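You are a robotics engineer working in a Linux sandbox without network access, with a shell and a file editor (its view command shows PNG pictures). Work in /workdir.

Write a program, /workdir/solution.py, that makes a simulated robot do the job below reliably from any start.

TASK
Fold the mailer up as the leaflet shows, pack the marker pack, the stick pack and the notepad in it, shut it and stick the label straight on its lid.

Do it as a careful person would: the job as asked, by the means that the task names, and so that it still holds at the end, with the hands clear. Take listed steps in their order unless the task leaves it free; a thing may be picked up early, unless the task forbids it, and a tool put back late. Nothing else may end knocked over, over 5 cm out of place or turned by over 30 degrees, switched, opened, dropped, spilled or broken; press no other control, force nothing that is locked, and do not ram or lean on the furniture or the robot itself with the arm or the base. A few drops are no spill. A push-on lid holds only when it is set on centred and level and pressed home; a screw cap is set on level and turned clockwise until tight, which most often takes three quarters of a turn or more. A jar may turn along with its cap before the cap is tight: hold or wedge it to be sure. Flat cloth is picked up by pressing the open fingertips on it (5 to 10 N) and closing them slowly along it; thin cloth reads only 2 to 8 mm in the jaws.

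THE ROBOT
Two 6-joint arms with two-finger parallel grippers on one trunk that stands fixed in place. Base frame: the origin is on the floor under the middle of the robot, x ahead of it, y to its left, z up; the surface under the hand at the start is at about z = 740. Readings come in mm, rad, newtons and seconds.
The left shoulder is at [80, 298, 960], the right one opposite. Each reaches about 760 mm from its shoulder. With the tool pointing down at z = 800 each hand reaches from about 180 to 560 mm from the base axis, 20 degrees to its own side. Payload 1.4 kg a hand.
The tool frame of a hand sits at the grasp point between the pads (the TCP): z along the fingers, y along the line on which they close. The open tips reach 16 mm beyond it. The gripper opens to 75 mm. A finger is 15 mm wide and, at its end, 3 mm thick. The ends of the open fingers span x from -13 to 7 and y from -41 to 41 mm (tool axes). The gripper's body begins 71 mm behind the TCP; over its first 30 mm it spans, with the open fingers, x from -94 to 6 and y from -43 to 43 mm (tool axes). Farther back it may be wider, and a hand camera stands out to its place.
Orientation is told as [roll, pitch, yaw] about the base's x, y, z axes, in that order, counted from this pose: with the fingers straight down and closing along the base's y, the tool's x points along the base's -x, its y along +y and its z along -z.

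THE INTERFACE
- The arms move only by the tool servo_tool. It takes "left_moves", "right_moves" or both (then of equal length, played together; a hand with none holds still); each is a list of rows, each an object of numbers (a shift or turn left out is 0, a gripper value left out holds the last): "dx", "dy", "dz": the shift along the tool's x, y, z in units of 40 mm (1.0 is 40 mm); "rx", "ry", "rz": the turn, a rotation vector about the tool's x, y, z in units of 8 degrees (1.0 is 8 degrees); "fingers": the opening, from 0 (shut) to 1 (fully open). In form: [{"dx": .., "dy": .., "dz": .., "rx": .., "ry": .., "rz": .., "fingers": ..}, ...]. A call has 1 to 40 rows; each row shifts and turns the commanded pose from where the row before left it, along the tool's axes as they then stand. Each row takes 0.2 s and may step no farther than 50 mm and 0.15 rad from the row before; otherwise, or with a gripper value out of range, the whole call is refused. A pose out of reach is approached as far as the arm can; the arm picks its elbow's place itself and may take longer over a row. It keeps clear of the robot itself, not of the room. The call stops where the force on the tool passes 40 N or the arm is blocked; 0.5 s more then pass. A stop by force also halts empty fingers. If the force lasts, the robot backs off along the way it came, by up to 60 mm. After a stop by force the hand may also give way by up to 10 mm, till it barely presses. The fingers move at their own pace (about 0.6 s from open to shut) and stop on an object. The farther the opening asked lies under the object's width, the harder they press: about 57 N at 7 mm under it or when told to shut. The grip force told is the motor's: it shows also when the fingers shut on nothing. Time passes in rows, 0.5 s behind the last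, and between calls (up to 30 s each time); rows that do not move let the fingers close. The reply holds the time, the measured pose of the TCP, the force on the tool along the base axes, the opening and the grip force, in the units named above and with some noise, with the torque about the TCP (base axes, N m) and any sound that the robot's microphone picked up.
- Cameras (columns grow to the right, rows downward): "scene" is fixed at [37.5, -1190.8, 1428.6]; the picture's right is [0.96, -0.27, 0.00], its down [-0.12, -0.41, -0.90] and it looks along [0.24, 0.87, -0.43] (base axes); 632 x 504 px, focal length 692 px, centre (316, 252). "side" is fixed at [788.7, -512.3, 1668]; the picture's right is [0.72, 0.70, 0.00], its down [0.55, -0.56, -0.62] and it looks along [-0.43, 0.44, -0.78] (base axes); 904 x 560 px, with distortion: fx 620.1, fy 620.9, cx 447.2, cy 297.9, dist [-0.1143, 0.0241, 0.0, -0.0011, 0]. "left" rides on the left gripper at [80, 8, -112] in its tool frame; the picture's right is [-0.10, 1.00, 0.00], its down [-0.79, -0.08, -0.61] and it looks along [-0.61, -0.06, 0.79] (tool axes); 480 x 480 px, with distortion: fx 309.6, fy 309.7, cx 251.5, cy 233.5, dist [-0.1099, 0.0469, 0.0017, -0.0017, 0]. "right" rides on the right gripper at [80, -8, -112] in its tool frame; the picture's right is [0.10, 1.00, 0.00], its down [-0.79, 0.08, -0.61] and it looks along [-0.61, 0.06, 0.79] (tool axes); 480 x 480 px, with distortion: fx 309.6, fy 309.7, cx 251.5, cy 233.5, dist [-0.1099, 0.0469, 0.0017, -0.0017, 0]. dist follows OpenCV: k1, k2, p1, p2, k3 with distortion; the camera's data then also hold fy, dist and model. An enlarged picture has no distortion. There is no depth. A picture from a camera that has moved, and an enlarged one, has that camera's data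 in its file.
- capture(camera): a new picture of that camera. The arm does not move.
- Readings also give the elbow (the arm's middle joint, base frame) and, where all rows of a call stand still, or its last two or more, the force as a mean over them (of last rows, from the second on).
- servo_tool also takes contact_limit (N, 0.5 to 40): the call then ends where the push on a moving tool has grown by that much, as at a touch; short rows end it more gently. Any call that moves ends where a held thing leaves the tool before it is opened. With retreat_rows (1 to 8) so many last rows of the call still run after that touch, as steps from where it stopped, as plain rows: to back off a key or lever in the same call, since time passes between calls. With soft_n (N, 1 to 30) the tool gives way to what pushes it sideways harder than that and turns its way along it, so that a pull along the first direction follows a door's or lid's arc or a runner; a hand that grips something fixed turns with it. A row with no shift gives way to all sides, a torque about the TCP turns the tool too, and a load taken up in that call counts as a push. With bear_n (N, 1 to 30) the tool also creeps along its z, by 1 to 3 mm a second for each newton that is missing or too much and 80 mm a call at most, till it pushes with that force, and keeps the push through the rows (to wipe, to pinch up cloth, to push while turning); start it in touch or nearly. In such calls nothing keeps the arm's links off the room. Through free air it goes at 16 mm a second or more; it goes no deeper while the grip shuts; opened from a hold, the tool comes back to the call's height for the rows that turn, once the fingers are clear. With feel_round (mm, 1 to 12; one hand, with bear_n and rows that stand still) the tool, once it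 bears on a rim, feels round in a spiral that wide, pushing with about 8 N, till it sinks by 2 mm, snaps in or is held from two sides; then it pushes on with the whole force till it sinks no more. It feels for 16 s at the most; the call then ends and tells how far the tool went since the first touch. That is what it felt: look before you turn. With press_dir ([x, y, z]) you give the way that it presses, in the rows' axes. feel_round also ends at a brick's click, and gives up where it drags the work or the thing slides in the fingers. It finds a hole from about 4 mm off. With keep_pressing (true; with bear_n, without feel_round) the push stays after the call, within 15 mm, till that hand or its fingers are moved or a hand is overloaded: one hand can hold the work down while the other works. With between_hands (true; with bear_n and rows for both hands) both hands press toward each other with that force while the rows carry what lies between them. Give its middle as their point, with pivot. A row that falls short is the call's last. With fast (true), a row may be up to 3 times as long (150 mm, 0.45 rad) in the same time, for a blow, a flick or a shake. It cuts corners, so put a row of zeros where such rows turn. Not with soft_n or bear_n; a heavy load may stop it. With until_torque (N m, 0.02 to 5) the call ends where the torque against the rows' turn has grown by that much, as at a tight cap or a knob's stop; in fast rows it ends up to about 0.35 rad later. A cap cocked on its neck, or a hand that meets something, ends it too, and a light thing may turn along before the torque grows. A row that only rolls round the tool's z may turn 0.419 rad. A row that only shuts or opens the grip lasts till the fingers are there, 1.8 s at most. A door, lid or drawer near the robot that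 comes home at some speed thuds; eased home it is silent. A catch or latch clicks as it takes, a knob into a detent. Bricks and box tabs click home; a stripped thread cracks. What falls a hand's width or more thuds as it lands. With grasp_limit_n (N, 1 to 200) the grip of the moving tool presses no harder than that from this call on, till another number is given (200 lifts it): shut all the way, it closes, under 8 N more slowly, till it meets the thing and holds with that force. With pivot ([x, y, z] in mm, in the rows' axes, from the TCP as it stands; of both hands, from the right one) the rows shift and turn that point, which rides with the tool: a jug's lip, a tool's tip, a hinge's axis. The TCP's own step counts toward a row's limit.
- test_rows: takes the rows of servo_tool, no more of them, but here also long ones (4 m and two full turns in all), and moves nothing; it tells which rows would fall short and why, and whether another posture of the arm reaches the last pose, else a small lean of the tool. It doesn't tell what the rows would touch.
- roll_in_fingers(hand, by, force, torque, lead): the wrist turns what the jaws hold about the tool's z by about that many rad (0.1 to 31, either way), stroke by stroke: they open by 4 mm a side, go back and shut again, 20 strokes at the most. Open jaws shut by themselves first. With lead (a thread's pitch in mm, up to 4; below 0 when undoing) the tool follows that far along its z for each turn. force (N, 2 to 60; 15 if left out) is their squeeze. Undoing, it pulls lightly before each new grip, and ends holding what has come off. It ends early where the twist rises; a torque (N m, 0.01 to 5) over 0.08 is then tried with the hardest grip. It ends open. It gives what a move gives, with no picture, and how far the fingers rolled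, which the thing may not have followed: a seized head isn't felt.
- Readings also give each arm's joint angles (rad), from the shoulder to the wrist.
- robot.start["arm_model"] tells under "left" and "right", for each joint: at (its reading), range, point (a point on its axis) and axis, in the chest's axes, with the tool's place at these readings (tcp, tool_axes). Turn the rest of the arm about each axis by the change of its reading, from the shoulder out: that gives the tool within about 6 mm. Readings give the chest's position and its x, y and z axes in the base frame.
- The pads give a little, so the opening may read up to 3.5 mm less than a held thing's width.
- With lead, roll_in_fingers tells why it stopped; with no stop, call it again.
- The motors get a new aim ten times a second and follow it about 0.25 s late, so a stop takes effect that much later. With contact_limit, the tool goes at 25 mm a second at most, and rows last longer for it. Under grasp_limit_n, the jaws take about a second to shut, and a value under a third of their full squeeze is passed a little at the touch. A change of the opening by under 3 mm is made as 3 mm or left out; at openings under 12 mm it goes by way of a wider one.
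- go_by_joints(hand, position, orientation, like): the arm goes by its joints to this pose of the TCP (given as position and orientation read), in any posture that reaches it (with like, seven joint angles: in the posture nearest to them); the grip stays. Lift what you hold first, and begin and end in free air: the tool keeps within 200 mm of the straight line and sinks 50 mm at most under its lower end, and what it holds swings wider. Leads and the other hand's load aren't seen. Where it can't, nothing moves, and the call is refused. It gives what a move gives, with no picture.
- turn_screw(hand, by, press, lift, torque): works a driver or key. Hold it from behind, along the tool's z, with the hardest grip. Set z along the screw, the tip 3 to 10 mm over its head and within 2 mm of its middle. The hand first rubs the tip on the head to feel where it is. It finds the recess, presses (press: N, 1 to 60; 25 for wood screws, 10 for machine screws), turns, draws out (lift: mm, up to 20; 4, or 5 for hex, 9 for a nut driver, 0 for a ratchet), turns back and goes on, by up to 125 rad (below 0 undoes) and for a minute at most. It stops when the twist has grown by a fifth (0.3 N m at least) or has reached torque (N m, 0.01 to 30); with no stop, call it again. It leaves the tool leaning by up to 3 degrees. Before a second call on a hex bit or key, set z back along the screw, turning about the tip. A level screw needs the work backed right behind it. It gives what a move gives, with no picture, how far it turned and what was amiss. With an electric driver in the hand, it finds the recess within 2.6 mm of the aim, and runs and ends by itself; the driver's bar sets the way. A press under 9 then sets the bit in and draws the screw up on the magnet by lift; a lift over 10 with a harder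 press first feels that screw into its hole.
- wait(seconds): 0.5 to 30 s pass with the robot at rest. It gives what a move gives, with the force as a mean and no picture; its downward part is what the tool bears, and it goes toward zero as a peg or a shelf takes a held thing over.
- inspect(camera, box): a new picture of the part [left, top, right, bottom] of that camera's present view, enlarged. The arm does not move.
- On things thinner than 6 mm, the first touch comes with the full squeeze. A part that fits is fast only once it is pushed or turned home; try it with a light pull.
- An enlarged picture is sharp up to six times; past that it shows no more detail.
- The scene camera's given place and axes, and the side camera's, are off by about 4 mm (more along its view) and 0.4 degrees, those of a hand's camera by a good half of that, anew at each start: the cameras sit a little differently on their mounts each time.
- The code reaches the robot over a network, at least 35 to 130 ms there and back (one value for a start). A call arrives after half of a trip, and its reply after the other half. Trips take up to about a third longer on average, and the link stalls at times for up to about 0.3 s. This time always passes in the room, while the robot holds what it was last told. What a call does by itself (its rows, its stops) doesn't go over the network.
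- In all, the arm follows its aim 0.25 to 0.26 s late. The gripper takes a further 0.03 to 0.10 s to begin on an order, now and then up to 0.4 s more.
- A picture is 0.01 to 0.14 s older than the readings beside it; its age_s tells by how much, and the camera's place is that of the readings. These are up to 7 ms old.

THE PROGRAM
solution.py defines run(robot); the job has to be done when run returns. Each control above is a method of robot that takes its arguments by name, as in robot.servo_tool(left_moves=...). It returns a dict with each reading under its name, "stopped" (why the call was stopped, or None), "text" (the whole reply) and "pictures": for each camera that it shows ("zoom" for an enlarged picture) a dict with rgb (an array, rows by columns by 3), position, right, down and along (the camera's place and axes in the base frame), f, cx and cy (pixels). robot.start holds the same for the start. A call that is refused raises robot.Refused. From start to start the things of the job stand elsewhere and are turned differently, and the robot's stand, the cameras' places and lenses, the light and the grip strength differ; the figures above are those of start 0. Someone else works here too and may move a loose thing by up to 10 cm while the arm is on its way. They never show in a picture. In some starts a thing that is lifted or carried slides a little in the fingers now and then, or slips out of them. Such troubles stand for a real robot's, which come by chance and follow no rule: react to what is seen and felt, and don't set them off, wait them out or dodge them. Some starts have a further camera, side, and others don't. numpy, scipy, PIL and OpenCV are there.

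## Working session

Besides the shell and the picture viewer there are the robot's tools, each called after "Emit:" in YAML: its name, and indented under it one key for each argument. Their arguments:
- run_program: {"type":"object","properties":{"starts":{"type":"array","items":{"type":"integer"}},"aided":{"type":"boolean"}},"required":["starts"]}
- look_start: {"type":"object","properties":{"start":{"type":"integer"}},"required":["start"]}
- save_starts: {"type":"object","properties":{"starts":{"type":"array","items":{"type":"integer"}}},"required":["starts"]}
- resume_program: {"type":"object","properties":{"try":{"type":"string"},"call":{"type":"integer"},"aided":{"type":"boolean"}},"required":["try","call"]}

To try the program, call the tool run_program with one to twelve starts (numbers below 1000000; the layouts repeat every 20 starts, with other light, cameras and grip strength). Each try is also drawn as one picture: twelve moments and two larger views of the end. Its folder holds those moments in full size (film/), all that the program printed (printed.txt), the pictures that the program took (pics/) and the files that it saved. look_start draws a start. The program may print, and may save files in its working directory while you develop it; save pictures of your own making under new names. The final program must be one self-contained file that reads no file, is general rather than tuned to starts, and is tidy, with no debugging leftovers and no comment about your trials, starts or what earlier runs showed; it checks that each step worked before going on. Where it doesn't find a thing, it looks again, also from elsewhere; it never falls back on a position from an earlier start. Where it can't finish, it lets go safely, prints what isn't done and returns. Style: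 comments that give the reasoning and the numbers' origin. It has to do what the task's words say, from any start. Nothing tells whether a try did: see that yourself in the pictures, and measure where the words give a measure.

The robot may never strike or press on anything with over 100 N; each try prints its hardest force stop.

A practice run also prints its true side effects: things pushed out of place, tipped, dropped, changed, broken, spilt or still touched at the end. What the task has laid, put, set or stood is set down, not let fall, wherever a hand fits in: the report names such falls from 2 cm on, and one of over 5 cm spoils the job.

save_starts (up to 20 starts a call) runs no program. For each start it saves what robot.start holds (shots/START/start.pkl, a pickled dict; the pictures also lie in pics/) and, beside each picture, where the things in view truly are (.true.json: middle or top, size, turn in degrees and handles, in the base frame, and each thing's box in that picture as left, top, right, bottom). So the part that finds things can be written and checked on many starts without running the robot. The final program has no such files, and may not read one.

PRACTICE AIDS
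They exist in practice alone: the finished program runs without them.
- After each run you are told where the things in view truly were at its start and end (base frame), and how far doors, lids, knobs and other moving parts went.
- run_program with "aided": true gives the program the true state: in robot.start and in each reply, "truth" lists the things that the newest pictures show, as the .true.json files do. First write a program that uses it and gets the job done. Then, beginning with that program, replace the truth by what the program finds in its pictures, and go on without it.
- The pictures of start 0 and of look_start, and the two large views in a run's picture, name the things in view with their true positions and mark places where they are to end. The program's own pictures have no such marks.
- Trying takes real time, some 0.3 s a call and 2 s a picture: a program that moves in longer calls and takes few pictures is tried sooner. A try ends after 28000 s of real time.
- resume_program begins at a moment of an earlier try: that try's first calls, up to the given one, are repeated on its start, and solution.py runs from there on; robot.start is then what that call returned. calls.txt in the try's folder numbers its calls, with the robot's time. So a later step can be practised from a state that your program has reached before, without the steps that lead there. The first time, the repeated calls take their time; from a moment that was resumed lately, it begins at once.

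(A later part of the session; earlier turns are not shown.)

```bash
cd /workdir; cat src/a_geo.py src/b_motion.py
```

```text
import functools
import itertools
import re

import cv2
import numpy as np
from scipy import ndimage
from scipy.optimize import least_squares
from scipy.spatial.distance import cdist
from scipy.spatial.transform import Rotation

X, Y, Z = np.eye(3)
TABLE = 740.0                          # height of the table top
DOWN = np.diag([-1.0, 1.0, -1.0])      # tool axes at roll = pitch = yaw = 0
OTHER = {'left': 'right', 'right': 'left'}
POSE = ('x', 'y', 'yaw')


def vec(*values):
    return np.array(values, float)


def unit(v):
    return v / np.linalg.norm(v)


def cos(degrees):
    return np.cos(np.radians(degrees))


def sin(degrees):
    return np.sin(np.radians(degrees))


def turn(axis, degrees=None):
    """Rotation matrix about an axis, or of a rotation vector in rad."""
    axis = np.asarray(axis, float)
    return cv2.Rodrigues(axis if degrees is None else unit(axis) * np.radians(degrees))[0]


def turn_vector(rotation):
    return Rotation.from_matrix(rotation).as_rotvec()


def wrap(degrees):
    return (degrees + 180) % 360 - 180


# ---------------------------------------------------------------- the mailer

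CARD = 3.0      # thickness; the creases turn about the middle of the card


def _both_halves(half):
    return half + [(-x, y) for x, y in half[::-1]]


def _panels():
    """The flat blank as measured in pictures from above: name -> (parent, point on the crease,
    crease axis, outline). The origin is the middle of the base, y points to the lid, and a
    positive angle lifts a panel off the table. A trailing + or - tells the side in x."""
    panels = {
        'base': (None, None, None, _both_halves([(103.4, -64.5), (103.4, 64)])),
        'front': ('base', (0, -64.5), -X, _both_halves([(100.5, -64.5), (100.5, -128.8)])),
        'back': ('base', (0, 64), X, _both_halves([(100.5, 64), (100.5, 129)])),
        'lid': ('back', (0, 129), X, _both_halves([(92.5, 129), (92.5, 253.8)])),
        'flap': ('lid', (0, 253.8), X, _both_halves(
            [(87.7, 253.8), (87.7, 293), (84.3, 302.6), (77.4, 309.8), (68, 313.2)]))}
    ear = [(100.5, 67.2), (157, 67.2), (160.5, 71), (160.5, 111.5), (135, 125.2), (100.5, 127.5)]
    sides = {
        'front ear': ('front', ear[0][0], [(x, -y) for x, y in ear]),
        'back ear': ('back', ear[0][0], ear),
        'outer': ('base', 103.4, [(103.4, -65.6), (169, -65.6), (169, 65.6), (103.4, 65.6)]),
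        'top': ('outer', 169, [(169, -62), (175.6, -62), (175.6, 62), (169, 62)]),
        'inner': ('top', 175.6, [(175.6, -62), (238.7, -59.5), (238.7, 59.5), (175.6, 62)]),
        'wing': ('lid', 92.5, [(92.5, 131), (103, 133.6), (117.2, 141.8), (131, 156.8),
                               (140.5, 170.7), (148.4, 185), (148.3, 228), (92.5, 247.5)])}
    for sign, mark in ((1, '+'), (-1, '-')):
        for name, (parent, crease, outline) in sides.items():
            panels[name + mark] = (parent + mark if parent in sides else parent, (sign * crease, 0),
                                   -sign * Y, [(sign * x, y) for x, y in outline])
    return panels


PANELS = _panels()


def named(part, side):
    return part + ('+' if side > 0 else '-')


class Mailer:
    """Where the mailer stands and how far each crease is folded, in degrees."""

    worked = ()         # panels that the fingers are meant to touch

    def __init__(self, x, y, yaw, folds=None):
        self.x, self.y, self.yaw = x, y, yaw
        self.folds = dict.fromkeys(PANELS, 0.0) | (folds or {})

    def but(self, folds):
        return Mailer(self.x, self.y, self.yaw, self.folds | folds)

    def without(self, *panels):
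        box = self.but({})
        box.worked = panels
        return box

    @property
    def axes(self):
        return turn(Z, self.yaw)

    def at(self, x, y, z=0.0):
        """A point of the mailer's frame (z from the table up) in the base frame."""
        return vec(self.x, self.y, TABLE) + self.axes @ vec(x, y, z)

    def local(self, points):
        return (points - self.at(0, 0)) @ self.axes

    def frames(self):
        """For each panel (R, t): R @ (x, y, 0) + t is where its flat point (x, y) now is."""
        frames = {'base': (self.axes, self.at(0, 0, CARD / 2))}
        for name, (parent, point, axis, _) in PANELS.items():
            if parent:
                (rot, shift), own, point = frames[parent], turn(axis, self.folds[name]), vec(*point, 0)
                frames[name] = rot @ own, shift + rot @ (point - own @ point)
        return frames

    def moved(self, changes):
        """The mailer after these changes of x, y, yaw and folds."""
        x, y, yaw = (getattr(self, name) + changes.get(name, 0) for name in POSE)
        return Mailer(x, y, yaw, {name: angle + changes.get(name, 0) for name, angle in self.folds.items()})

    def slabs(self):
        return [(*frame, tuple(PANELS[name][3]), CARD) for name, frame in self.frames().items()]


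class Block:
    """A box-shaped thing; its first size lies along the heading yaw, and its foot `lift` mm above
    the table."""

    def __init__(self, x, y, yaw, size, lift=0.0):
        self.x, self.y, self.yaw, self.size, self.lift = x, y, yaw, vec(*size), lift

    axes, at, local = Mailer.axes, Mailer.at, Mailer.local

    def moved(self, changes):
        return Block(*(getattr(self, name) + changes.get(name, 0) for name in POSE), self.size, self.lift)

    def slabs(self):
        x, y, z = self.size / 2
        return [(self.axes, self.at(0, 0, self.lift + z), ((x, -y), (x, y), (-x, y), (-x, -y)), 2 * z)]

    def gap(self, spheres):
        beyond = np.abs(self.local(spheres[:, :3]) - (self.lift + self.size[2] / 2) * Z) - self.size / 2
        return (np.linalg.norm(np.maximum(beyond, 0), axis=1) - spheres[:, 3]).min()


# ------------------------------------------------------------------ the arms

MOVING = [0, 1, 3, 4, 5, 6]      # of the seven joints that are read, the third is fixed
# How hard each joint holds its aim (N m/rad), from how far it gives under a known push.
STIFFNESS = vec(300, 330, 300, 15, 13, 7)
# How far friction keeps each joint behind its aim, from the readings after free moves.
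FRICTION = np.radians([0.1, 0.28, 0.25, 1.1, 0.9, 0.95])


def _beads(a, b, radius_a, radius_b):
    """Spheres (x, y, z, radius) that fill a tapered rod."""
    count = int(np.linalg.norm(np.subtract(b, a)) / max(6, 0.7 * min(radius_a, radius_b))) + 2
    return np.linspace([*a, radius_a], [*b, radius_b], count)


@functools.cache
def gripper_spheres(side, gap):
    """The gripper in its tool frame: two triangular blades, the body and the camera."""
    parts = [_beads((-82, y, -86), (-6, y, -86), 15, 15) for y in (-30, 0, 30)]
    for s in (-1, 1):
        y = s * gap / 2
        parts += [_beads((tip, y + 2 * s, 13), (root, y + 13 * s, -68), 3, 13)
                  for tip, root in ((3, -5), (-3, -42), (-4, -80))]
    camera = (92, 8 if side == 'left' else -8, -123)
    return np.vstack(parts + [_beads((-14, 0, -135), camera, 8, 8), [[*camera, 20]]])


class Chain:
    """Kinematics of one arm, from the model that the robot gives at the start."""

    def __init__(self, start, side):
        model, chest = start['arm_model'][side], vec(*start['chest position'])
        self.side, self.load = side, np.zeros((0, 4))        # load: spheres of what the jaws carry
        self.zero = vec(*model['at'])[MOVING]
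        self.limits = np.array(model['range'])[MOVING]
        self.points = np.array(model['point'])[MOVING] + chest
        self.axes = np.array([unit(vec(*model['axis'][i])) for i in MOVING])
        self.tcp = vec(*model['tcp']) + chest
        self.tool = Rotation.from_matrix(np.array(model['tool_axes']).T).as_matrix()

    def links(self, q):
        rot, shift, points, axes = np.eye(3), np.zeros(3), [], []
        for point, axis, angle in zip(self.points, self.axes, q - self.zero):
            points.append(rot @ point + shift)
            axes.append(rot @ axis)
            own = turn(axis * angle)
            rot, shift = rot @ own, shift + rot @ (point - own @ point)
        return rot @ self.tcp + shift, rot @ self.tool, np.array(points), np.array(axes)

    def pose(self, q):
        return self.links(q)[:2]

    def solve(self, position, rotation, q):
        """Joint angles near q for a pose, and the miss in mm (a radian counts as 200 mm)."""
        for _ in range(60):
            p, rot, points, axes = self.links(q)
            error = np.r_[position - p, 200 * cv2.Rodrigues(rotation @ rot.T)[0].ravel()]
            if np.abs(error).max() < 0.02:
                break
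            jac = np.r_[np.cross(axes, p - points).T, 200 * axes.T]
            step = np.linalg.solve(jac.T @ jac + 25 * np.eye(6), jac.T @ error)
            q = np.clip(q + step * min(1, 0.4 / np.abs(step).max()), *self.limits.T)
        return q, np.linalg.norm(error)

    def give(self, q, point, force):
        """How far the joints give when the tool pushes with this force at this point."""
        _, _, points, axes = self.links(q)
        return np.cross(axes, point - points) @ force / 1000 / STIFFNESS

    def spheres(self, q, gap):
        """The whole arm as spheres: gripper, roll motor, wrist motor and bracket, both links."""
        p, rot, points, axes = self.links(q)
        hand = np.vstack([self.load, gripper_spheres(self.side, 5 * int(np.ceil(max(gap, 0) / 5)))])
        hand[:, :3] = hand[:, :3] @ rot.T + p
        wrist = p + rot @ vec(-44, 0, -166)
        outward = unit(points[4] - wrist)
        # The forearm is cranked: it starts 60 mm beside the elbow and is 245 mm long.
        crank = points[3] + turn(axes[2], 13.8) @ unit(points[2] - points[3]) * 245
        return np.vstack([hand, _beads(p + rot @ vec(-44, 0, -120), wrist, 32, 32),
                          _beads(wrist, wrist + 55 * outward, 35, 37), _beads(wrist + 35 * outward, points[3], 36, 45),
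                          _beads(points[3], crank, 38, 38), _beads(points[2], points[1], 38, 38)])


def sphere_gap(a, b):
    return (cdist(a[:, :3], b[:, :3]) - a[:, None, 3] - b[None, :, 3]).min()


def outline_distance(points, outline):
    """Distance of 2-D points from a convex outline; 0 inside it."""
    a = np.array(outline, float)
    edge = np.roll(a, -1, 0) - a
    rel = points[:, None] - a
    along = np.clip((rel * edge).sum(2) / (edge * edge).sum(1), 0, 1)
    side = edge[:, 0] * rel[..., 1] - edge[:, 1] * rel[..., 0]
    outside = (side > 0).any(1) & (side < 0).any(1)
    return np.linalg.norm(rel - along[..., None] * edge, axis=2).min(1) * outside


def panel_gaps(spheres, mailer):
    gaps = {}
    for name, (rot, shift) in mailer.frames().items():
        if name in mailer.worked:
            continue
        local = (spheres[:, :3] - shift) @ rot
        gaps[name] = (np.hypot(outline_distance(local[:, :2], PANELS[name][3]), local[:, 2])
                      - spheres[:, 3] - CARD / 2).min()
    return gaps


class Aim:
    """A place for one hand: the tool has the axes `rot`, its fingers are `gap` mm apart, and the
    end of one finger (`finger` = -1 or 1 along the tool's y; 0 is midway between the two) is at
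    `at`. The hand pushes with the force `push`, at a point that lies `lever` from that end.
    `box` is the mailer as it will then stand, where the hand has changed it on the way."""

    def __init__(self, at, rot, gap=0.0, finger=0, push=(0, 0, 0), lever=(0, 0, 0), box=None):
        self.at, self.rot, self.gap, self.finger, self.box = np.array(at, float), rot, gap, finger, box
        self.push, self.lever = np.array(push, float), np.array(lever, float)

    def but(self, by=(0, 0, 0), **changes):
        new = Aim(**(vars(self) | changes))
        new.at = new.at + by
        return new

    @property
    def tcp(self):
        return self.at - self.rot @ vec(0, self.finger * max(self.gap, 0) / 2, 16)

    def seen_from(self, finger):
        return self.but(self.rot[:, 1] * (finger - self.finger) * max(self.gap, 0) / 2, finger=finger)

    def toward(self, goal, share):
        own = self.seen_from(goal.finger)
        mix = lambda a, b: a + share * (b - a)
        rot = own.rot @ turn(share * turn_vector(own.rot.T @ goal.rot))
        return Aim(mix(own.at, goal.at), rot, mix(own.gap, goal.gap), goal.finger, mix(own.push, goal.push),
                   mix(own.lever, goal.lever))


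class Arm:
    """One arm: what it was last told, what it reads, and how its readings are off."""

    def __init__(self, start, side):
        self.side, self.chain = side, Chain(start, side)
        self.offset = np.zeros(6)        # true joint angles minus those read
        self.shift = np.zeros(3)         # what the offsets leave over at the present work
        self.read(start)
        self.rest()

    def read(self, reply):
        get = lambda name: reply[f'{self.side}_{name}']
        self.reading = vec(*get('position')), Rotation.from_euler('xyz', get('orientation')).as_matrix() @ DOWN
        self.q = vec(*get('joint angles'))[MOVING]
        self.force, self.gap = vec(*get('force')), get('opening')

    def rest(self, gap=None):
        """At the start, and after a stop, the command lies where the tool is."""
        self.told, self.aim = self.reading, self.here().but(gap=self.gap if gap is None else gap)
        self.wanted, self.drag = self.joints_for(self.aim, self.q)[0], np.zeros(6)

    def true_joints(self, q):
        return q + self.offset

    def true_pose(self):
        q, _ = self.chain.solve(*self.reading, self.q)
        position, rot = self.chain.pose(q + self.offset)
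        return position + self.shift, rot

    def here(self, finger=0):
        position, rot = self.true_pose()
        return Aim(position + 16 * rot[:, 2], rot, self.gap).seen_from(finger)

    def joints_for(self, aim, near=None):
        """Joint angles for an aim and their miss: near the given ones if that reaches it, else
        from a half-bent arm that points at the aim."""
        found = [] if near is None else [self.chain.solve(aim.tcp - self.shift, aim.rot, near)]
        if not found or found[0][1] > 1:
            way = aim.at - self.chain.points[0]
            q = np.r_[np.arctan2(way[1], way[0]) * self.chain.axes[0, 2], np.radians([35, 100, 45, 90, 0])]
            found.append(self.chain.solve(aim.tcp - self.shift, aim.rot, q))
        return min(found, key=lambda result: round(result[1] / 3))

    def postures(self, aims):
        """For each aim the joint angles as they stand and as they are told, which differ under a
        push; None if an aim is out of reach."""
        postures, q = [], None
        low, high = self.chain.limits.T
        for aim in aims:
            q, miss = self.joints_for(aim, q)
            asked = q + self.chain.give(q, aim.at + aim.lever, aim.push)
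            if miss > 1 or (asked < low + 0.05).any() or (asked > high - 0.05).any():
                return None
            postures.append((q, asked))
        return postures

    def room(self, aims):
        """Spheres of all that the arm fills at these aims. The robot keeps the told poses apart."""
        return np.vstack([self.chain.spheres(q, aim.gap) for aim, pair in zip(aims, self.postures(aims) or [])
                          for q in pair[:1 + aim.push.any()]] + [self.chain.spheres(self.joints_for(aims[0])[0], aims[0].gap)])

    def between(self, start, goal):
        """Aims up to a goal, at most 30 mm apart. The tool turns as it does when the joints turn
        evenly, so it never passes the end of the wrist's range."""
        q0, q1 = self.joints_for(start)[0], self.joints_for(goal)[0]
        count = int(max(np.abs(q1 - q0).max() / 0.13, np.linalg.norm(goal.tcp - start.tcp) / 30)) + 1
        aims = []
        for share in np.arange(1, count) / count:
            rot = self.chain.pose(q0 + share * (q1 - q0))[1]
            aims.append(Aim(start.tcp + share * (goal.tcp - start.tcp) + 16 * rot[:, 2], rot,
                            start.gap + share * (goal.gap - start.gap)))
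        return aims + [goal]

    def spheres(self):
        return self.chain.spheres(self.q + self.offset, self.gap)

    def command(self, aim):
        """The pose to ask for. It lies beyond the aim by what the soft joints give under the push
        and by what friction holds each one back in the way that it is turning."""
        q, _ = self.joints_for(aim, self.wanted)
        self.drag, self.wanted = np.clip(self.drag + 2 * (q - self.wanted), -FRICTION, FRICTION), q
        asked = q - self.offset + self.drag + self.chain.give(q, aim.at + aim.lever, aim.push)
        return self.chain.pose(np.clip(asked, *self.chain.limits.T))


def _rows_needed(a, b, step, degrees):
    return max(1, int(np.ceil(max(np.linalg.norm(b[0] - a[0]) / step,
                                  np.degrees(np.linalg.norm(turn_vector(a[1].T @ b[1]))) / degrees) - 1e-6)))


class Rig:
    """The robot, moved by aims in the true base frame."""

    def __init__(self, robot):
        self.robot = robot
        self.arms = {side: Arm(robot.start, side) for side in OTHER}
        self.reply, self.clicks = robot.start, 0

    def take(self, reply):
        self.reply = reply
        self.clicks += reply['text'].count('click')
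        for arm in self.arms.values():
            arm.read(reply)
        return reply

    def move(self, paths, step=40, degrees=7.5, carrying=False, **options):
        """Leads each hand through its list of aims; lists for both hands are played together.
        step and degrees are the most that an aim advances in a row of 0.2 s."""
        paths = {side: [path] if isinstance(path, Aim) else list(path) for side, path in paths.items()}
        arms = {side: self.arms[side] for side in paths}
        rows, heading_for = {side: [] for side in paths}, []
        for index in range(max(map(len, paths.values()))):
            goals = {side: path[min(index, len(path) - 1)] for side, path in paths.items()}
            count = max(_rows_needed((arms[side].aim.tcp, arms[side].aim.rot), (goal.tcp, goal.rot), step, degrees)
                        for side, goal in goals.items())
            for share in np.arange(1, count + 1) / count:
                ends = {}
                for side, arm in arms.items():
                    aim = arm.aim.toward(goals[side], share)
                    ends[side] = arm.command(aim), aim.gap
                # A change of push moves the command as well: keep that within a row's limits.
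                parts = max(_rows_needed(arms[side].told, pose, max(min(45, 1.3 * step), 10), 8.2)
                            for side, (pose, _) in ends.items())
                for side, (pose, gap) in ends.items():
                    rows[side] += self._rows(arms[side].told, pose, parts, gap)
                    arms[side].told = pose
                heading_for += [index] * parts
            for side, arm in arms.items():
                arm.aim = goals[side]
        for first in range(0, len(next(iter(rows.values()))), 40):
            self.take(self.robot.servo_tool(**{f'{side}_moves': own[first:first + 40]
                                               for side, own in rows.items()}, **options))
            stop = self.reply['stopped']
            if stop:
                # A stop sets the commands of both hands to where they are: the idle one bears down again.
                idle = {side: arm.aim for side, arm in self.arms.items() if side not in paths and arm.aim.push.any()}
                for arm in self.arms.values():
                    arm.rest(arm.aim.gap)
                row = re.search(r'row (\d+)', self.reply['text'])
                if idle:
                    self.move(idle, step=15)
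                if carrying or 'left the tool' not in stop or not row:
                    return False
                # Card that glides out of the jaws is no mishap.
                index = heading_for[first + int(row[1]) - 1]
                return self.move({side: path[min(index, len(path) - 1):] for side, path in paths.items()},
                                 step, degrees, **options)
        return True

    @staticmethod
    def _rows(start, end, count, gap):
        spin = turn_vector(start[1].T @ end[1]) / count
        rows = []
        for i in range(count):
            shift = (start[1] @ turn(spin * i)).T @ (end[0] - start[0]) / count
            values = [*shift / 40, *np.degrees(spin) / 8, np.clip(gap / 75, 0, 1)]
            rows.append(dict(zip(('dx', 'dy', 'dz', 'rx', 'ry', 'rz', 'fingers'), map(float, values))))
        return rows

    def go(self, side, *aims, **options):
        return self.move({side: aims}, **options)

    def wait(self, seconds):
        self.take(self.robot.wait(seconds=seconds))

    def touch(self, side, aim, depth=14, force=6):
        """Lowers the fingers in 2 mm steps from the aim till they bear on something. Returns the
        aim at that height, or None. The force reading holds up to 5 N of joint friction."""
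        arm = self.arms[side]
        for down in range(0, depth + 1, 2):
            self.go(side, aim.but(-down * Z), step=15)
            if arm.force[2] > force:
                return aim.but(at=vec(*aim.at[:2], arm.here(aim.finger).at[2] + 0.08 * arm.force[2]))
        return None
```

```bash
cd /workdir; cat src/c_room.py src/d_eye.py
```

```text
# ------------------------------------------------------- finding room to move

CHEST = (130, 370, 870, 930)      # the plate that carries the arms: front, half width, bottom, top


def tool_axes(closing, pointing):
    z = unit(pointing)
    y = unit(closing - z * (closing @ z))
    return np.column_stack([np.cross(y, z), y, z])


def leaning(toward, degrees):
    """A direction that points down and leans by so many degrees toward a level one."""
    return sin(degrees) * toward - cos(degrees) * Z


class Room:
    """What stands on the table, and ways for an arm between it."""

    def __init__(self, rig):
        self.rig = rig
        self.box = None
        self.things = {}        # name -> Block
        self.holding = {}       # side -> the aim at which that hand holds the mailer

    def gap(self, spheres, boxes):
        """The least distance of an arm from the table, the chest, the things and the mailer in
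        each of these states."""
        x, y, z, r = spheres.T
        hand = z < TABLE + 300
        chest = np.linalg.norm(np.maximum(0, [x - CHEST[0], abs(y) - CHEST[1], CHEST[2] - z, z - CHEST[3]]), axis=0) - r
        gaps = [(z - r).min() - TABLE, chest[:-12].min()]
        if hand.any():
            gaps += [min(panel_gaps(spheres[hand], box).values()) for box in boxes]
            gaps += [thing.gap(spheres[hand]) for thing in self.things.values()]
        return min(gaps)

    def clearance(self, side, aims, boxes=(), other=None, touching=45):
        """The least gap at these aims, the last mm of the fingers aside; -inf out of reach. From
        the spheres of the other arm the robot itself keeps some 15 mm."""
        arm = self.rig.arms[side]
        postures = arm.postures(aims)
        if postures is None:
            return -np.inf
        gaps = []
        for aim, (q, asked) in zip(aims, postures):
            spheres = arm.chain.spheres(q, aim.gap)
            gaps.append(self.gap(spheres[(spheres[:, :3] - aim.at) @ aim.rot[:, 2] < -touching] if touching else spheres,
                                 [aim.box] if aim.box and touching else boxes))
            if other is not None:
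                told = [arm.chain.spheres(asked, aim.gap)] if aim.push.any() else []
                gaps.append(sphere_gap(np.vstack([spheres] + told), other) - 15)
        return min(gaps)

    def park(self, side, gap=None):
        """A place out to the hand's own side, above all that stands on the table."""
        arm = self.rig.arms[side]
        return Aim((290, 330 if side == 'left' else -330, TABLE + 170), DOWN, arm.aim.gap if gap is None else gap)

    @staticmethod
    def in_way(idle, arm, aims):
        return any(sphere_gap(arm.chain.spheres(arm.joints_for(aim)[0], aim.gap), idle.spheres()) < 30 for aim in aims)

    def travel(self, side, goal, margin=14, make_way=True):
        """Takes a hand through free air to a goal: straight, over the top or by way of its own
        side, whichever comes first with that margin, or else has the most room."""
        arm, other = self.rig.arms[side], self.rig.arms[OTHER[side]]
        start, park = arm.aim.but(push=0 * Z), self.park(side, goal.gap)
        up = lambda aim, height: aim.but(max(0, TABLE + height - aim.at[2]) * Z)
        front = lambda aim: aim.but(-60 * X + 30 * Z)
        ways = [[], [up(start, 90), up(goal, 90)], [up(start, 150), up(goal, 150)], [front(start), front(goal)],
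                [park], [up(start, 130), park, up(goal, 130)], [front(start), park, front(goal)],
                [up(start, 270), up(goal, 270)], [park, up(goal, 270)], [up(start, 270), park]]
        if make_way and other.side not in self.holding and self.in_way(other, arm, arm.between(start, goal)):
            self.travel(other.side, self.park(other.side), make_way=False)
        others, best = other.spheres(), (-np.inf, None)
        ends = min(margin, *[self.clearance(side, [aim], [self.box], others, 0) - 2 for aim in (start, goal)])
        for way in ways:
            path = [aim for a, b in zip([start] + way, way + [goal]) for aim in arm.between(a, b)]
            room = self.clearance(side, path, [self.box], others, 0)
            if room > best[0] or best[1] is None:
                best = room, path
            if room >= ends:
                break
        self.travelled = best[0], ways.index(way)
        return self.rig.move({side: best[1]})


# ---------------------------------------------------------------- the cameras

LENS_RAY = unit(vec(-0.37, 0, 0.97))     # in tool axes: the middle of what the fingers leave free
SIDES = 10                               # no outline has more corners


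def camera_pose(picture):
    axes = np.column_stack([picture[name] for name in ('right', 'down', 'along')])
    return vec(*picture['position']), Rotation.from_matrix(axes).as_matrix()


def view_aim(arm, target, heading, slope, distance):
    """An aim from which the hand's camera looks at a point: along a heading, so many degrees down."""
    level = vec(cos(heading), sin(heading), 0)
    rot = tool_axes(np.cross(Z, level), leaning(level, 90 - slope - 21))
    return Aim(target - distance * rot @ LENS_RAY - rot @ (vec(80, 0, -112) - 16 * Z), rot, 0)


@functools.cache
def rim(outline):
    """For a convex outline: points every 5 mm on it with their outward normals, and its sides as
    rows (normal x, normal y, distance)."""
    corners = np.array(outline, float)
    points, normals, sides = [], [], []
    for a, b in zip(corners, np.roll(corners, -1, 0)):
        normal = unit(vec(b[1] - a[1], a[0] - b[0]))
        normal *= np.sign(normal @ (a - corners.mean(0)))
        count = int(np.linalg.norm(b - a) / 5)
        points += [a + (b - a) * (i + 0.5) / count for i in range(count)]
        normals += [normal] * count
        sides.append([*normal, normal @ a])
    flat = lambda rows: np.c_[np.reshape(rows, (-1, 2)), np.zeros(len(rows))]
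    return flat(points), flat(normals), np.array(sides + sides[:1] * (SIDES - len(sides)))


class Solid:
    """A thing as convex slabs, for casting rays at it."""

    def __init__(self, thing):
        self.slabs = thing.slabs()
        self.rots, self.shifts = (np.array([slab[i] for slab in self.slabs]) for i in (0, 1))
        self.halves = vec(*[slab[3] / 2 for slab in self.slabs])

    def place(self, index, local):
        return np.einsum('nij,nj->ni', self.rots[index], local) + self.shifts[index]

    def hits(self, eye, points):
        """For each ray from the eye through a point and each slab: how far behind the point the ray
        enters the slab, in mm; inf where it misses."""
        sides = np.array([rim(slab[2])[2] for slab in self.slabs])
        faces = np.tile([[0, 0, 1.0], [0, 0, -1]], (len(sides), 1, 1))
        normals = np.concatenate([sides * (1, 1, 0), faces], 1) @ self.rots.transpose(0, 2, 1)
        room = np.c_[sides[..., 2], self.halves, self.halves] + np.einsum('spk,sk->sp', normals, self.shifts - eye)
        depth = np.linalg.norm(points - eye, axis=1)
        rate = np.tensordot(((points - eye) / depth[:, None]).astype(np.float32), normals.astype(np.float32), (1, 2)) + 1e-9
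        reach = room.astype(np.float32) / rate
        enter, leave = np.where(rate < 0, reach, 0).max(2), np.where(rate > 0, reach, np.inf).min(2)
        return np.where(enter < leave, enter - depth[:, None], np.inf)

    def edges(self, eye):
        """Points on the rims of the faces that look toward the eye, as (slab, place in the slab,
        way out of the face across the ray, whether no part of the thing lies beyond)."""
        rims = [rim(slab[2]) for slab in self.slabs]
        index = np.concatenate([np.full(len(points), i) for i, (points, _, _) in enumerate(rims)])
        local, normal = (np.vstack([own[i] for own in rims]) for i in (0, 1))
        facing = np.sign(np.einsum('sk,sk->s', eye - self.shifts, self.rots[:, :, 2]))
        local = local + np.outer((facing * self.halves)[index], Z)
        points, normal = self.place(index, local), np.einsum('nij,nj->ni', self.rots[index], normal)
        rays = (points - eye) / np.linalg.norm(points - eye, axis=1)[:, None]
        way = np.cross(np.cross(normal, self.rots[index, :, 2]), rays)
        slant = np.linalg.norm(way, axis=1)
        way *= (np.sign((way * normal).sum(1)) / np.maximum(slant, 1e-6))[:, None]
        own = index[:, None] == np.arange(len(self.slabs))
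        inside, beyond = (np.where(own, np.inf, self.hits(eye, points + step * way)).min(1) for step in (-1, 3))
        keep = (inside > -1) & (beyond > 8) & (slant > 0.3)
        return index[keep], local[keep], way[keep], np.isinf(beyond[keep])


class View:
    """One picture, and where its camera truly stood."""

    def __init__(self, picture, camera, robot_spheres):
        self.camera, self.given = camera, camera_pose(picture)
        self.lens = picture['f'], picture.get('fy', picture['f']), picture['cx'], picture['cy']
        self.distortion = picture.get('dist')
        self.rgb = picture['rgb'].astype(np.float32)
        red, green, blue = np.moveaxis(self.rgb, 2, 0)
        self.yellow, self.light = np.minimum(red, green) - blue, red + green + blue + 30
        self.play = np.zeros(6)         # how far the joints were off for this picture alone
        if camera.arm:
            rot = self.given[1] @ camera.seat[1].T
            self.q = camera.arm.chain.solve(self.given[0] - rot @ camera.seat[0], rot, camera.arm.q)[0]
        self.hidden = self.cover(robot_spheres)

    def pose(self):
        camera, (position, axes) = self.camera, self.given
        if camera.arm:
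            tcp, rot = camera.arm.chain.pose(camera.arm.true_joints(self.q) + self.play)
            position, axes = tcp + rot @ camera.seat[0], rot @ camera.seat[1]
        return position + axes @ camera.error[:3], axes @ turn(camera.error[3:])

    def project(self, points):
        eye, axes = self.pose()
        x, y, z = np.moveaxis((points - eye) @ axes, -1, 0)
        x, y = (np.clip(value / np.maximum(z, 1e-3), -1.2, 1.2) for value in (x, y))
        if self.distortion is not None:
            k1, k2, p1, p2, k3 = self.distortion
            r = x * x + y * y
            gain = 1 + r * (k1 + r * (k2 + r * k3))
            x, y = x * gain + 2 * p1 * x * y + p2 * (r + 2 * x * x), y * gain + p1 * (r + 2 * y * y) + 2 * p2 * x * y
        return np.stack([self.lens[0] * x + self.lens[2], self.lens[1] * y + self.lens[3]], -1).astype(np.float32)

    def cover(self, spheres):
        """The part of the picture that these spheres may fill."""
        eye, axes = self.pose()
        depth = (spheres[:, :3] - eye) @ axes[:, 2]
        spheres, depth = spheres[depth > 25], depth[depth > 25]
        mask = np.zeros(self.light.shape, np.float32)
        for pixel, radius in zip(self.project(spheres[:, :3]), self.lens[0] * ((spheres[:, 3] + 3) / depth + 0.01)):
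            cv2.circle(mask, tuple(map(int, pixel)), int(radius), 1, -1)
        return mask

    def sample(self, image, pixels, outside=0.0):
        return cv2.remap(image, pixels, None, cv2.INTER_LINEAR, borderValue=(outside,) * 3)

    def match(self, solid, reach):
        """Looks across each edge of the mailer, so many mm each way, for the nearest step from card
        to something else. Gives the edge points in sight and the steps' offsets (nan: none)."""
        eye, _ = self.pose()
        index, local, way, clear = solid.edges(eye)
        points = solid.place(index, local)
        seen = clear & (self.sample(self.hidden, self.project(points)[None], 1)[0] < 0.01) if len(points) else clear
        index, local, way, points = index[seen], local[seen], way[seen], points[seen]
        if not len(points):
            return index, local, way, np.zeros(0)
        pixel = np.linalg.norm(points - eye, axis=1).mean() / self.lens[0]
        step = max(pixel, 0.5, reach / 25)
        offsets = step * np.arange(-int(reach / step) - 5, int(reach / step) + 6)
        pixels = self.project(points[:, None] + offsets[:, None] * way[:, None])
        yellow, hidden = self.sample(self.yellow, pixels), self.sample(self.hidden, pixels, 1)
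        card = yellow / self.sample(self.light, pixels, 1)
        drop = yellow[:, :-2] - yellow[:, 2:]
        before, peak, after = drop[:, 2:-4], drop[:, 3:-3], drop[:, 4:-2]
        good = ((peak >= before) & (peak > after) & (peak > 0.2 * yellow[:, 1:-7]) & (card[:, 1:-7] > 0.13)
                & (card[:, 8:] < 0.1) & (hidden[:, :-8] + hidden[:, 8:] < 0.01))
        places = offsets[4:-4] + step * (after - before) / np.maximum(2 * (2 * peak - before - after), 1e-6)
        best = np.where(good, abs(places), np.inf).argmin(1)[:, None]
        found = np.where(good.any(1), np.take_along_axis(places, best, 1)[:, 0], np.nan)
        return index, local, way, found


class Camera:
    def __init__(self, name, picture, arm):
        self.name, self.arm = name, arm
        self.error = np.zeros(6)        # how it sits on its mount: shift and turn in its own axes
        if arm:
            (position, axes), (tcp, rot) = camera_pose(picture), arm.reading
            self.seat = rot.T @ (position - tcp), rot.T @ axes


def fit(thing, loose, views, errors, reaches):
    """Moves a thing till its edges lie on those in the views. loose: name -> how far that value may
    be off. errors: (array, spreads) of camera and arm errors that are adjusted, in place, as well.
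    Each round looks for edges within one of the reaches. Gives the thing and what is left of the spreads."""
    change = np.zeros(len(loose))
    arrays = [change] + [array for array, _ in errors]
    starts = np.cumsum([0] + [len(array) for array in arrays])
    spread = np.concatenate([list(loose.values())] + [own for _, own in errors])
    solid_at = lambda values: Solid(thing.moved(dict(zip(loose, values))))
    for reach in reaches:
        solid, nudged = solid_at(change), [solid_at(change + 0.01 * e) for e in np.eye(len(loose))]
        rows, offsets = [np.zeros((0, len(spread)))], [np.zeros(0)]
        for view in views:
            index, local, way, found = view.match(solid, reach)
            index, local, way, found = (part[~np.isnan(found)] for part in (index, local, way, found))
            points, (eye, axes) = solid.place(index, local), view.pose()
            own = np.zeros((len(points), len(spread)))
            for column, other in enumerate(nudged):
                own[:, column] = ((other.place(index, local) - points) * way).sum(1) / 0.01
            for array, start in zip(arrays[1:], starts[1:]):
                if any(array is mine for mine in view.errors()):
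                    for i in range(len(array)):
                        array[i] += 1e-4
                        eye2, axes2 = view.pose()
                        array[i] -= 1e-4
                        own[:, start + i] = (((points - eye2) @ axes2 @ axes.T + eye - points) * way).sum(1) / 1e-4
            rows.append(own)
            offsets.append(found)
        rows, offsets, now = np.vstack(rows) * spread, np.concatenate(offsets), np.concatenate(arrays) / spread
        step, scale = np.zeros(len(spread)), max(reach / 4, 0.7)
        for _ in range(6):      # neighbouring points share their errors, so each counts as if off by 2 scales
            weighed = rows.T / (4 * scale ** 2 * (1 + ((offsets - rows @ step) / scale) ** 2))
            normal = weighed @ rows + np.eye(len(spread))
            step = np.linalg.solve(normal, weighed @ offsets - now)
        for array, start in zip(arrays, starts):
            array += (step * spread)[start:start + len(array)]
    left = np.sqrt(np.diag(np.linalg.inv(normal))) * spread
    return thing.moved(dict(zip(loose, change))), dict(zip(loose, left))


View.errors = lambda self: [self.play, self.camera.error] + ([self.camera.arm.offset] if self.camera.arm else [])
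```

```bash
cd /workdir; cat src/e_fold.py src/f_steps.py
```

```text
# ------------------------------------------------------------------- folding

HAND = {-1: 'left', 1: 'right'}       # the hand on each side of the mailer's x
SIGN = {'left': -1, 'right': 1}
SETTING = 8                           # seconds that a crease takes to set while it is held


class Crease:
    """The crease of a panel where it now lies: `out` points along the unfolded panel and `up` is
    the side that it folds to. `along` picks a place on the crease, as on the flat blank."""

    def __init__(self, box, name, along):
        parent, point, axis, _ = PANELS[name]
        rot, shift = box.frames()[parent]
        self.origin = rot @ (vec(*point, 0) * (1 - abs(axis)) + along * abs(axis)) + shift
        self.axis, self.up = rot @ axis, rot[:, 2]
        self.out = np.cross(self.up, self.axis)

    def radial(self, angle):
        return cos(angle) * self.out + sin(angle) * self.up

    def at(self, angle, radius):
        return self.origin + radius * self.radial(angle)

    def force(self, angle, inward, onward=0.0):
        return onward * self.radial(angle + 90) - inward * self.radial(angle)

    def angle(self, point):
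        return np.degrees(np.arctan2((point - self.origin) @ self.up, (point - self.origin) @ self.out))

    def radius(self, point):
        return np.linalg.norm(np.cross(point - self.origin, self.axis))


class Folder:
    def __init__(self, rig, room):
        self.rig, self.room = rig, room
        self.holding = room.holding

    @property
    def box(self):
        return self.room.box

    def best(self, side, plans, boxes=(), others=None):
        """Of several lists of aims for one job, the one with the most room."""
        rooms = [self.room.clearance(side, plan, boxes, others) for plan in plans]
        return plans[int(np.argmax(rooms))], max(rooms)

    def hold(self, side, spots, work, boxes=(), force=24, sideways=0 * Z):
        """Presses the mailer on the table with shut fingers at one of these spots, leaning away
        from the aims `work` of the other hand."""
        box, other = self.box, self.rig.arms[OTHER[side]].room(work)

        def aim(x, y, lean, way, camera):
            rot = box.axes @ turn(vec(sin(way), -cos(way), 0), lean) @ turn(Z, camera - 180) @ DOWN
            return Aim(box.at(x, y, CARD), rot, push=sideways - force * Z)

        def worth(choice):      # 25 mm are room enough; an upright hand presses more steadily
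            return min(self.room.clearance(side, [aim(*choice)], [box, *boxes], other), 25) - choice[2] / 10

        leans = [(0, 0), *itertools.product((20, 38), range(0, 360, 45))]
        choice = max((vec(*spot, *lean, camera) for spot in spots for lean in leans for camera in range(180, 361, 45)), key=worth)
        for _ in range(2):
            choice = max((choice + vec(0, 0, 6, 16, 16) * (0, 0, *step) for step in itertools.product((0, -1, 1), repeat=3)), key=worth)
        self.held_room = worth(choice) + choice[2] / 10
        aim = aim(*choice).but(push=0 * Z)
        self.room.travel(side, aim.but(25 * Z))
        self.press({side: aim}, force)

    def let_go(self, *sides):
        aims = {side: self.holding.pop(side).but(push=0 * Z) for side in sides}
        self.rig.move({side: [aim.but(4 * Z), aim.but(30 * Z)] for side, aim in aims.items()}, step=20)

    def pad(self, crease, lean, finger, pitch=0.0):
        """Tool axes that turn the pad of one finger toward the crease, the tip ahead. A pitch
        along the crease, away from the robot, lengthens the reach."""
        rot = tool_axes(finger * crease.out, leaning(-crease.out, lean))
        rot = tool_axes(finger * crease.out, cos(pitch) * rot[:, 2] + sin(pitch) * np.sign(crease.axis[0]) * crease.axis)
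        return rot

    def peel_path(self, crease, length, push, finger, top=28, gap=75):
        rot = self.pad(crease, 6 if gap > 60 else 10, finger)
        at = lambda angle, radius, *force: Aim(crease.at(angle, radius) - CARD / 2 * Z, rot, gap, finger,
                                               crease.force(angle, *force))
        return [at(0, length + 10, 0), at(0, length, min(push, 8), -6), at(0, length, push, -5), at(0, length, push),
                *[at(angle, length, push, push / 4) for angle in np.linspace(0, top, int(top / 14) + 1)[1:]]]

    def fold_path(self, crease, length, start, end, finger, gap=75, pitch=0):
        """Wedges the pad under the raised edge, which rides 12 mm above the tip, and goes on with
        the tip on the panel's face."""
        aims = []
        for angle in [start, *range(int(start) + 12, end, 14), end]:
            rot = self.pad(crease, np.interp(angle, (60, 120), (24, 10)), finger, np.interp(angle, (30, 90), (0, pitch)))
            at = crease.at(angle, length) + 12 * rot[:, 2] if angle < 66 else crease.at(angle, length - 14)
            at[2] = max(at[2], TABLE + 3)
            aims.append(Aim(at + CARD / 2 * crease.radial(angle - 90), rot, np.interp(angle, (90, 140), (gap, min(gap, 55))), finger,
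                            crease.force(angle, np.interp(angle, (30, 65), (3, 0)), 2)))
        return [aims[0].but(15 * crease.out, push=0 * Z)] + aims

    def lift_path(self, crease, finger):
        """Wedges the pad under a side flap's peeled edge and pushes the flap upright. It curls on
        the way, so the tip draws in."""
        def aim(angle, radius, lean, push):
            return Aim(crease.at(angle, radius), self.pad(crease, lean, finger), 75, finger, crease.force(angle, push, push))
        return [aim(0.5, 152, 26, 0), aim(0.5, 128, 26, 2), aim(10, 122, 26, 1.5), aim(25, 116, 26, 1), aim(45, 108, 22, 1),
                aim(65, 98, 15, 1), aim(82, 90, 8, 1)]

    def peel(self, side, path, crease, against=0.0, seconds=3):
        """Lifts an edge off the table by the friction of a pad that pushes against it."""
        rig, holder = self.rig, OTHER[side]
        self.room.travel(side, path[0].but(20 * Z))
        floor = rig.touch(side, path[0].but(5 * Z), force=7)
        if floor is None:
            return
        path = [aim.but(floor.at - path[0].at) for aim in path]
        held = self.holding[holder]
        rig.go(side, path[1], step=8)
        rig.move({side: path[2], holder: held.but(push=held.push + against * crease.out)}, step=10)
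        rig.move({side: path[3:], holder: [held.but(push=held.push + against * crease.out * (aim.push @ crease.out) / (path[2].push @ crease.out)) for aim in path[3:]]}, step=10)
        rig.wait(seconds)
        clear = path[-1].but(12 * crease.out, push=0 * Z)
        rig.move({side: [clear, clear.but(at=path[0].at + 12 * crease.out + max(12, 0.6 * (clear.at[2] - TABLE)) * Z)], holder: held}, step=20)

    def press(self, aims, force):
        """Brings fingertips that stand over the card down on it with this force. The height is
        known to about 5 mm and an arm gives 1 mm for 2.5 N, so that goes in steps."""
        self.rig.move({side: aim.but(-3 * Z) for side, aim in aims.items()}, step=15)
        for _ in range(2):
            self.rig.move({side: aim.but(push=-force * Z) for side, aim in aims.items()}, step=15)
            aims = {side: aim.but(np.clip((self.rig.arms[side].force[2] - force) / 2.5, -4, 4) * Z)
                    for side, aim in aims.items()}
        self.holding |= {side: aim.but(push=-force * Z) for side, aim in aims.items()}

    def slide(self, poses, spots):
        """Slides the blank through these poses under a fingertip of each hand."""
        rig, force = self.rig, 10
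        rot = turn(Y, -15) @ DOWN
        aims = {side: Aim(self.box.at(*spot, CARD), rot) for side, spot in spots.items()}
        for side, aim in aims.items():
            self.room.travel(side, aim.but(25 * Z))
        self.press(aims, force)
        paths = {}
        for side, spot in spots.items():
            held = self.holding[side]
            shifts = [pose.at(*spot) - self.box.at(*spot) for pose in poses]
            ways = np.diff([0 * Z] + shifts, axis=0)
            paths[side] = [held.but(shift, push=held.push + 0.3 * force * way / max(np.linalg.norm(way), 3))
                           for shift, way in zip(shifts, ways)]
            self.holding[side] = paths[side][-1]
        rig.move(paths, step=15)
        self.let_go(*spots)

    def twist_path(self, crease, radius, angles, slant, finger):
        """The jaws hold a panel at this radius and turn it. They point along the crease, downward,
        slanted toward the crease by so many degrees."""
        along = crease.axis * -np.sign(crease.axis[2] or 1)
        aims = []
        for angle in angles:
            rot = tool_axes(finger * crease.radial(angle + 90), cos(slant) * along - sin(slant) * crease.radial(angle))
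            aims.append(Aim(crease.at(angle, radius) + 16 * rot[:, 2], rot, -10))
        return aims

    def raise_path(self, sign, start, end, last=37):
        """The jaws hold a standing back ear and turn it, and with it the back wall, about the
        wall's crease. The tool ends at the tilt `last`; past 40 degrees its camera would meet the
        front wall."""
        aims = []
        for angle in np.linspace(start, end, int((end - start) / 8) + 2):
            box = self.box.but({'back': angle})
            tcp = Crease(box, named('back ear', sign), 104).at(92, 42)
            rot = tool_axes(-box.axes[:, 0], leaning(box.axes[:, 1], last + angle - end))
            aims.append(Aim(tcp + 16 * rot[:, 2] + 12 * box.axes[:, 1] * (angle > start), rot, -10, push=-3 * Z * (angle > start)))
        return aims

    def roll_path(self, sign):
        """The back of the inner finger curls a side flap and tips it over the ears while the outer
        finger raises its outer wall; then the inner finger turns the inner wall down. The tool ends
        tilted so far that the edge of its body, 87 mm behind the tips, can press on the roll."""
        box = self.box
        outward, ahead = sign * box.axes[:, 0], box.axes[:, 1]

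        def aim(x, z, lean, pitch, gap, push=0.0):
            rot = turn(ahead, sign * lean) @ tool_axes(-box.axes[:, 0], leaning(ahead, pitch))
            return Aim(box.at(sign * x, 34, z), rot, gap, sign, -push * outward)

        return [aim(245, 34, 45, 40, 10), aim(212, 42, 45, 40, 10, 1), aim(180, 66, 45, 42, 20, 1), aim(149, 90, 45, 46, 36, 1),
                aim(108, 101, 45, 50, 46, 1), aim(78, 98, 45, 50, 52, 2), aim(62, 85, 40, 50, 60, 2), aim(57, 66, 22, 50, 54, 1),
                aim(61, 50, 5, 50, 46), aim(70, 38, 0, 50, 36), aim(84, 31, 0, 50, 22), aim(94, 29, 0, 50, 13)]

    def bear(self, side, aim, force, tries=6):
        """Goes on down from an aim, 2 mm at most a step, till the hand bears with this force."""
        arm = self.rig.arms[side]
        for share in np.minimum(1, -aim.push[2] / force + np.arange(1, tries + 1) / 3):
            aim = aim.but(np.clip((arm.force[2] + aim.push[2]) / 4, -2, 2) * Z, push=-share * force * Z)
            self.rig.go(side, aim, step=6)
        return aim


class Steps(Folder):
    def withdraw(self, side, gap=30, by=45):
        """Takes the push off and opens the jaws, so that they take nothing along, and draws them out."""
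        aim = self.rig.arms[side].aim.but(push=0 * Z)
        self.holding.pop(side, None)
        self.rig.go(side, aim, aim.but(gap=gap), grasp_limit_n=200)
        self.rig.go(side, aim.but(-by * aim.rot[:, 2], gap=gap), step=20)

    def pinch(self, side, aim, gap, force=30, by=45):
        self.room.travel(side, aim.but(-by * aim.rot[:, 2], gap=gap))
        self.rig.go(side, aim.but(gap=gap), step=20)
        self.rig.go(side, aim, grasp_limit_n=force)
        self.holding[side] = aim

    def front_wall(self):
        rig = self.rig
        crease, fold = Crease(self.box, 'front', -5), Crease(self.box, 'front', -80)
        self.hold('right', [(25, 25)], self.peel_path(crease, 64, 14, -1, gap=36) + self.fold_path(fold, 64, 12, 150, -1, 45),
                  force=30, sideways=8 * crease.out)
        self.peel('left', self.peel_path(crease, 64, 14, -1, gap=36), crease, 10)
        crease = Crease(self.look(), 'front', -80)
        path = self.fold_path(crease, 64, self.box.folds['front'], 130, -1, 45)
        held = self.holding['right']
        self.room.travel('left', path[0].but(8 * Z))
        rig.move({'left': path, 'right': [held, held.but(push=held.push + 5 * crease.out)]}, step=15)
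        for angle, force in ((138, 8), (145, 15), (150, 22)):
            rig.go('left', path[-1].but(at=crease.at(angle, 54) + 2 * Z, push=force * leaning(-crease.out, 25)), step=10)
        rig.wait(SETTING)
        rig.move({'left': [aim.but(push=0 * Z) for aim in path[:-7:-1]] + [path[-6].but(50 * Z, push=0 * Z)],
                  'right': held}, step=20)
        self.let_go('right')

    def front_ear(self, sign):
        rig, side, name = self.rig, HAND[sign], named('front ear', sign)
        crease = Crease(self.box, name, -108)
        path = [aim for aim in self.twist_path(crease, 40, range(0, 161, 10), 0, sign) if rig.arms[side].postures([aim])]
        self.hold(OTHER[side], [(-60 * sign, 30), (-140 * sign, 0)], path, force=18)
        self.pinch(side, path[0].but(at=crease.at(self.box.folds[name], 40) + 16 * path[0].rot[:, 2]), 70, 25)
        rig.go(side, *path, step=20)
        rig.wait(SETTING)
        rig.go(side, *path[:-9:-1], step=20)
        self.withdraw(side)
        self.let_go(OTHER[side])

    def back_ear(self, sign):
        rig, side, name = self.rig, HAND[sign], named('back ear', sign)
        crease = Crease(self.box, name, 90)
        finger = -sign
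        plan = self.peel_path(crease, 60, 6, finger) + self.fold_path(crease, 60, 12, 155, finger, pitch=22)
        self.hold(OTHER[side], [(-50 * sign, 45), (-140 * sign, 30)], plan)
        self.peel(side, self.peel_path(crease, 60, 6, finger), crease)
        crease = Crease(self.look(), name, 90)
        path = self.fold_path(crease, 60, self.box.folds[name], 155, finger, pitch=22)
        rig.go(side, *path, step=15)
        rig.wait(SETTING)
        rig.go(side, *[aim.but(push=0 * Z) for aim in path[:-7:-1]], path[-6].but(40 * Z, push=0 * Z), step=20)
        self.let_go(OTHER[side])

    def side_flap(self, sign):
        rig, side = self.rig, HAND[sign]
        crease = Crease(self.box, named('top', sign), 0)
        path = self.peel_path(crease, 70, 9, -sign, 50)
        wedge = lambda: self.lift_path(Crease(self.box, named('outer', sign), 0), -sign)
        self.hold(OTHER[side], [(-30 * sign, 0)], path + wedge())
        self.peel(side, path, crease, 4, 6)
        self.look()
        path = wedge()
        self.room.travel(side, path[0].but(15 * Z))
        floor = rig.touch(side, path[0].but(3 * Z))
        rig.go(side, *[aim.but((floor.at[2] - TABLE) * Z) for aim in path], step=14)
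        rig.wait(SETTING)
        rig.go(side, path[-1].but(60 * sign * self.box.axes[:, 0] + 50 * Z, push=0 * Z), step=20)
        self.let_go(OTHER[side])

    def back_wall(self):
        rig, before, heading = self.rig, None, self.box.axes
        for sign, end in ((1, 32), (-1, 60), (1, 88)):
            side, start = HAND[sign], self.look().folds['back']
            path = self.raise_path(sign, start, end, (end - start + 10) if end < 40 else 37 if end > 80 else min(37, end - start + 4))
            path = [aim.but(rot=heading @ self.box.axes.T @ aim.rot) for aim in path]
            self.pinch(side, path[0], 36)
            if before:
                self.withdraw(before, 36)
            rig.go(side, *path[1:], step=12, degrees=5)
            self.holding[side], before = path[-1], side
        self.holding[side] = self.bear(side, path[-1], 20, 3)

    def roll(self, sign):
        rig, side, path = self.rig, HAND[sign], self.roll_path(sign)
        self.room.travel(side, path[0].but(15 * Z))
        rig.go(side, *path[:7], step=15, grasp_limit_n=200)
        rig.go(side, *path[7:10], step=10, degrees=5)
        rig.go(side, *path[10:], step=8)
        aim = path[-1].seen_from(0).but(gap=-10, lever=-87 * path[-1].rot[:, 2])
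        rig.go(side, aim, grasp_limit_n=40)
        rig.wait(1)
        return self.seat(sign, aim)

    def seat(self, sign, aim):
        """The jaws keep the tabs over their slots, but so lightly that the inner wall can glide
        down when the gripper's body presses on the roll. Rocking helps it over the friction."""
        rig, side, (across, ahead, _) = self.rig, HAND[sign], self.box.axes.T
        clicks = rig.clicks + 2
        for force, grip in ((30, 10), (34, 10), (34, 20), (34, 6)):
            rig.go(side, aim, grasp_limit_n=grip)
            rig.wait(1)
            pressed = self.bear(side, aim, force)
            if rig.clicks < clicks:
                rig.go(side, *[pressed.but(-8 * way * sign * across, rot=turn(ahead, -4 * way * sign) @ aim.rot)
                               for way in (1, -1, 1, 0)], step=8, degrees=3)
            if rig.clicks >= clicks:
                break
        rig.go(side, pressed.but(gap=17), grasp_limit_n=200)
        pressed = self.bear(side, pressed.but(gap=17), 35, 3)
        rig.go(side, aim.but(gap=17), aim.but(gap=36), aim.but(70 * Z, gap=36))
        return rig.clicks >= clicks
```

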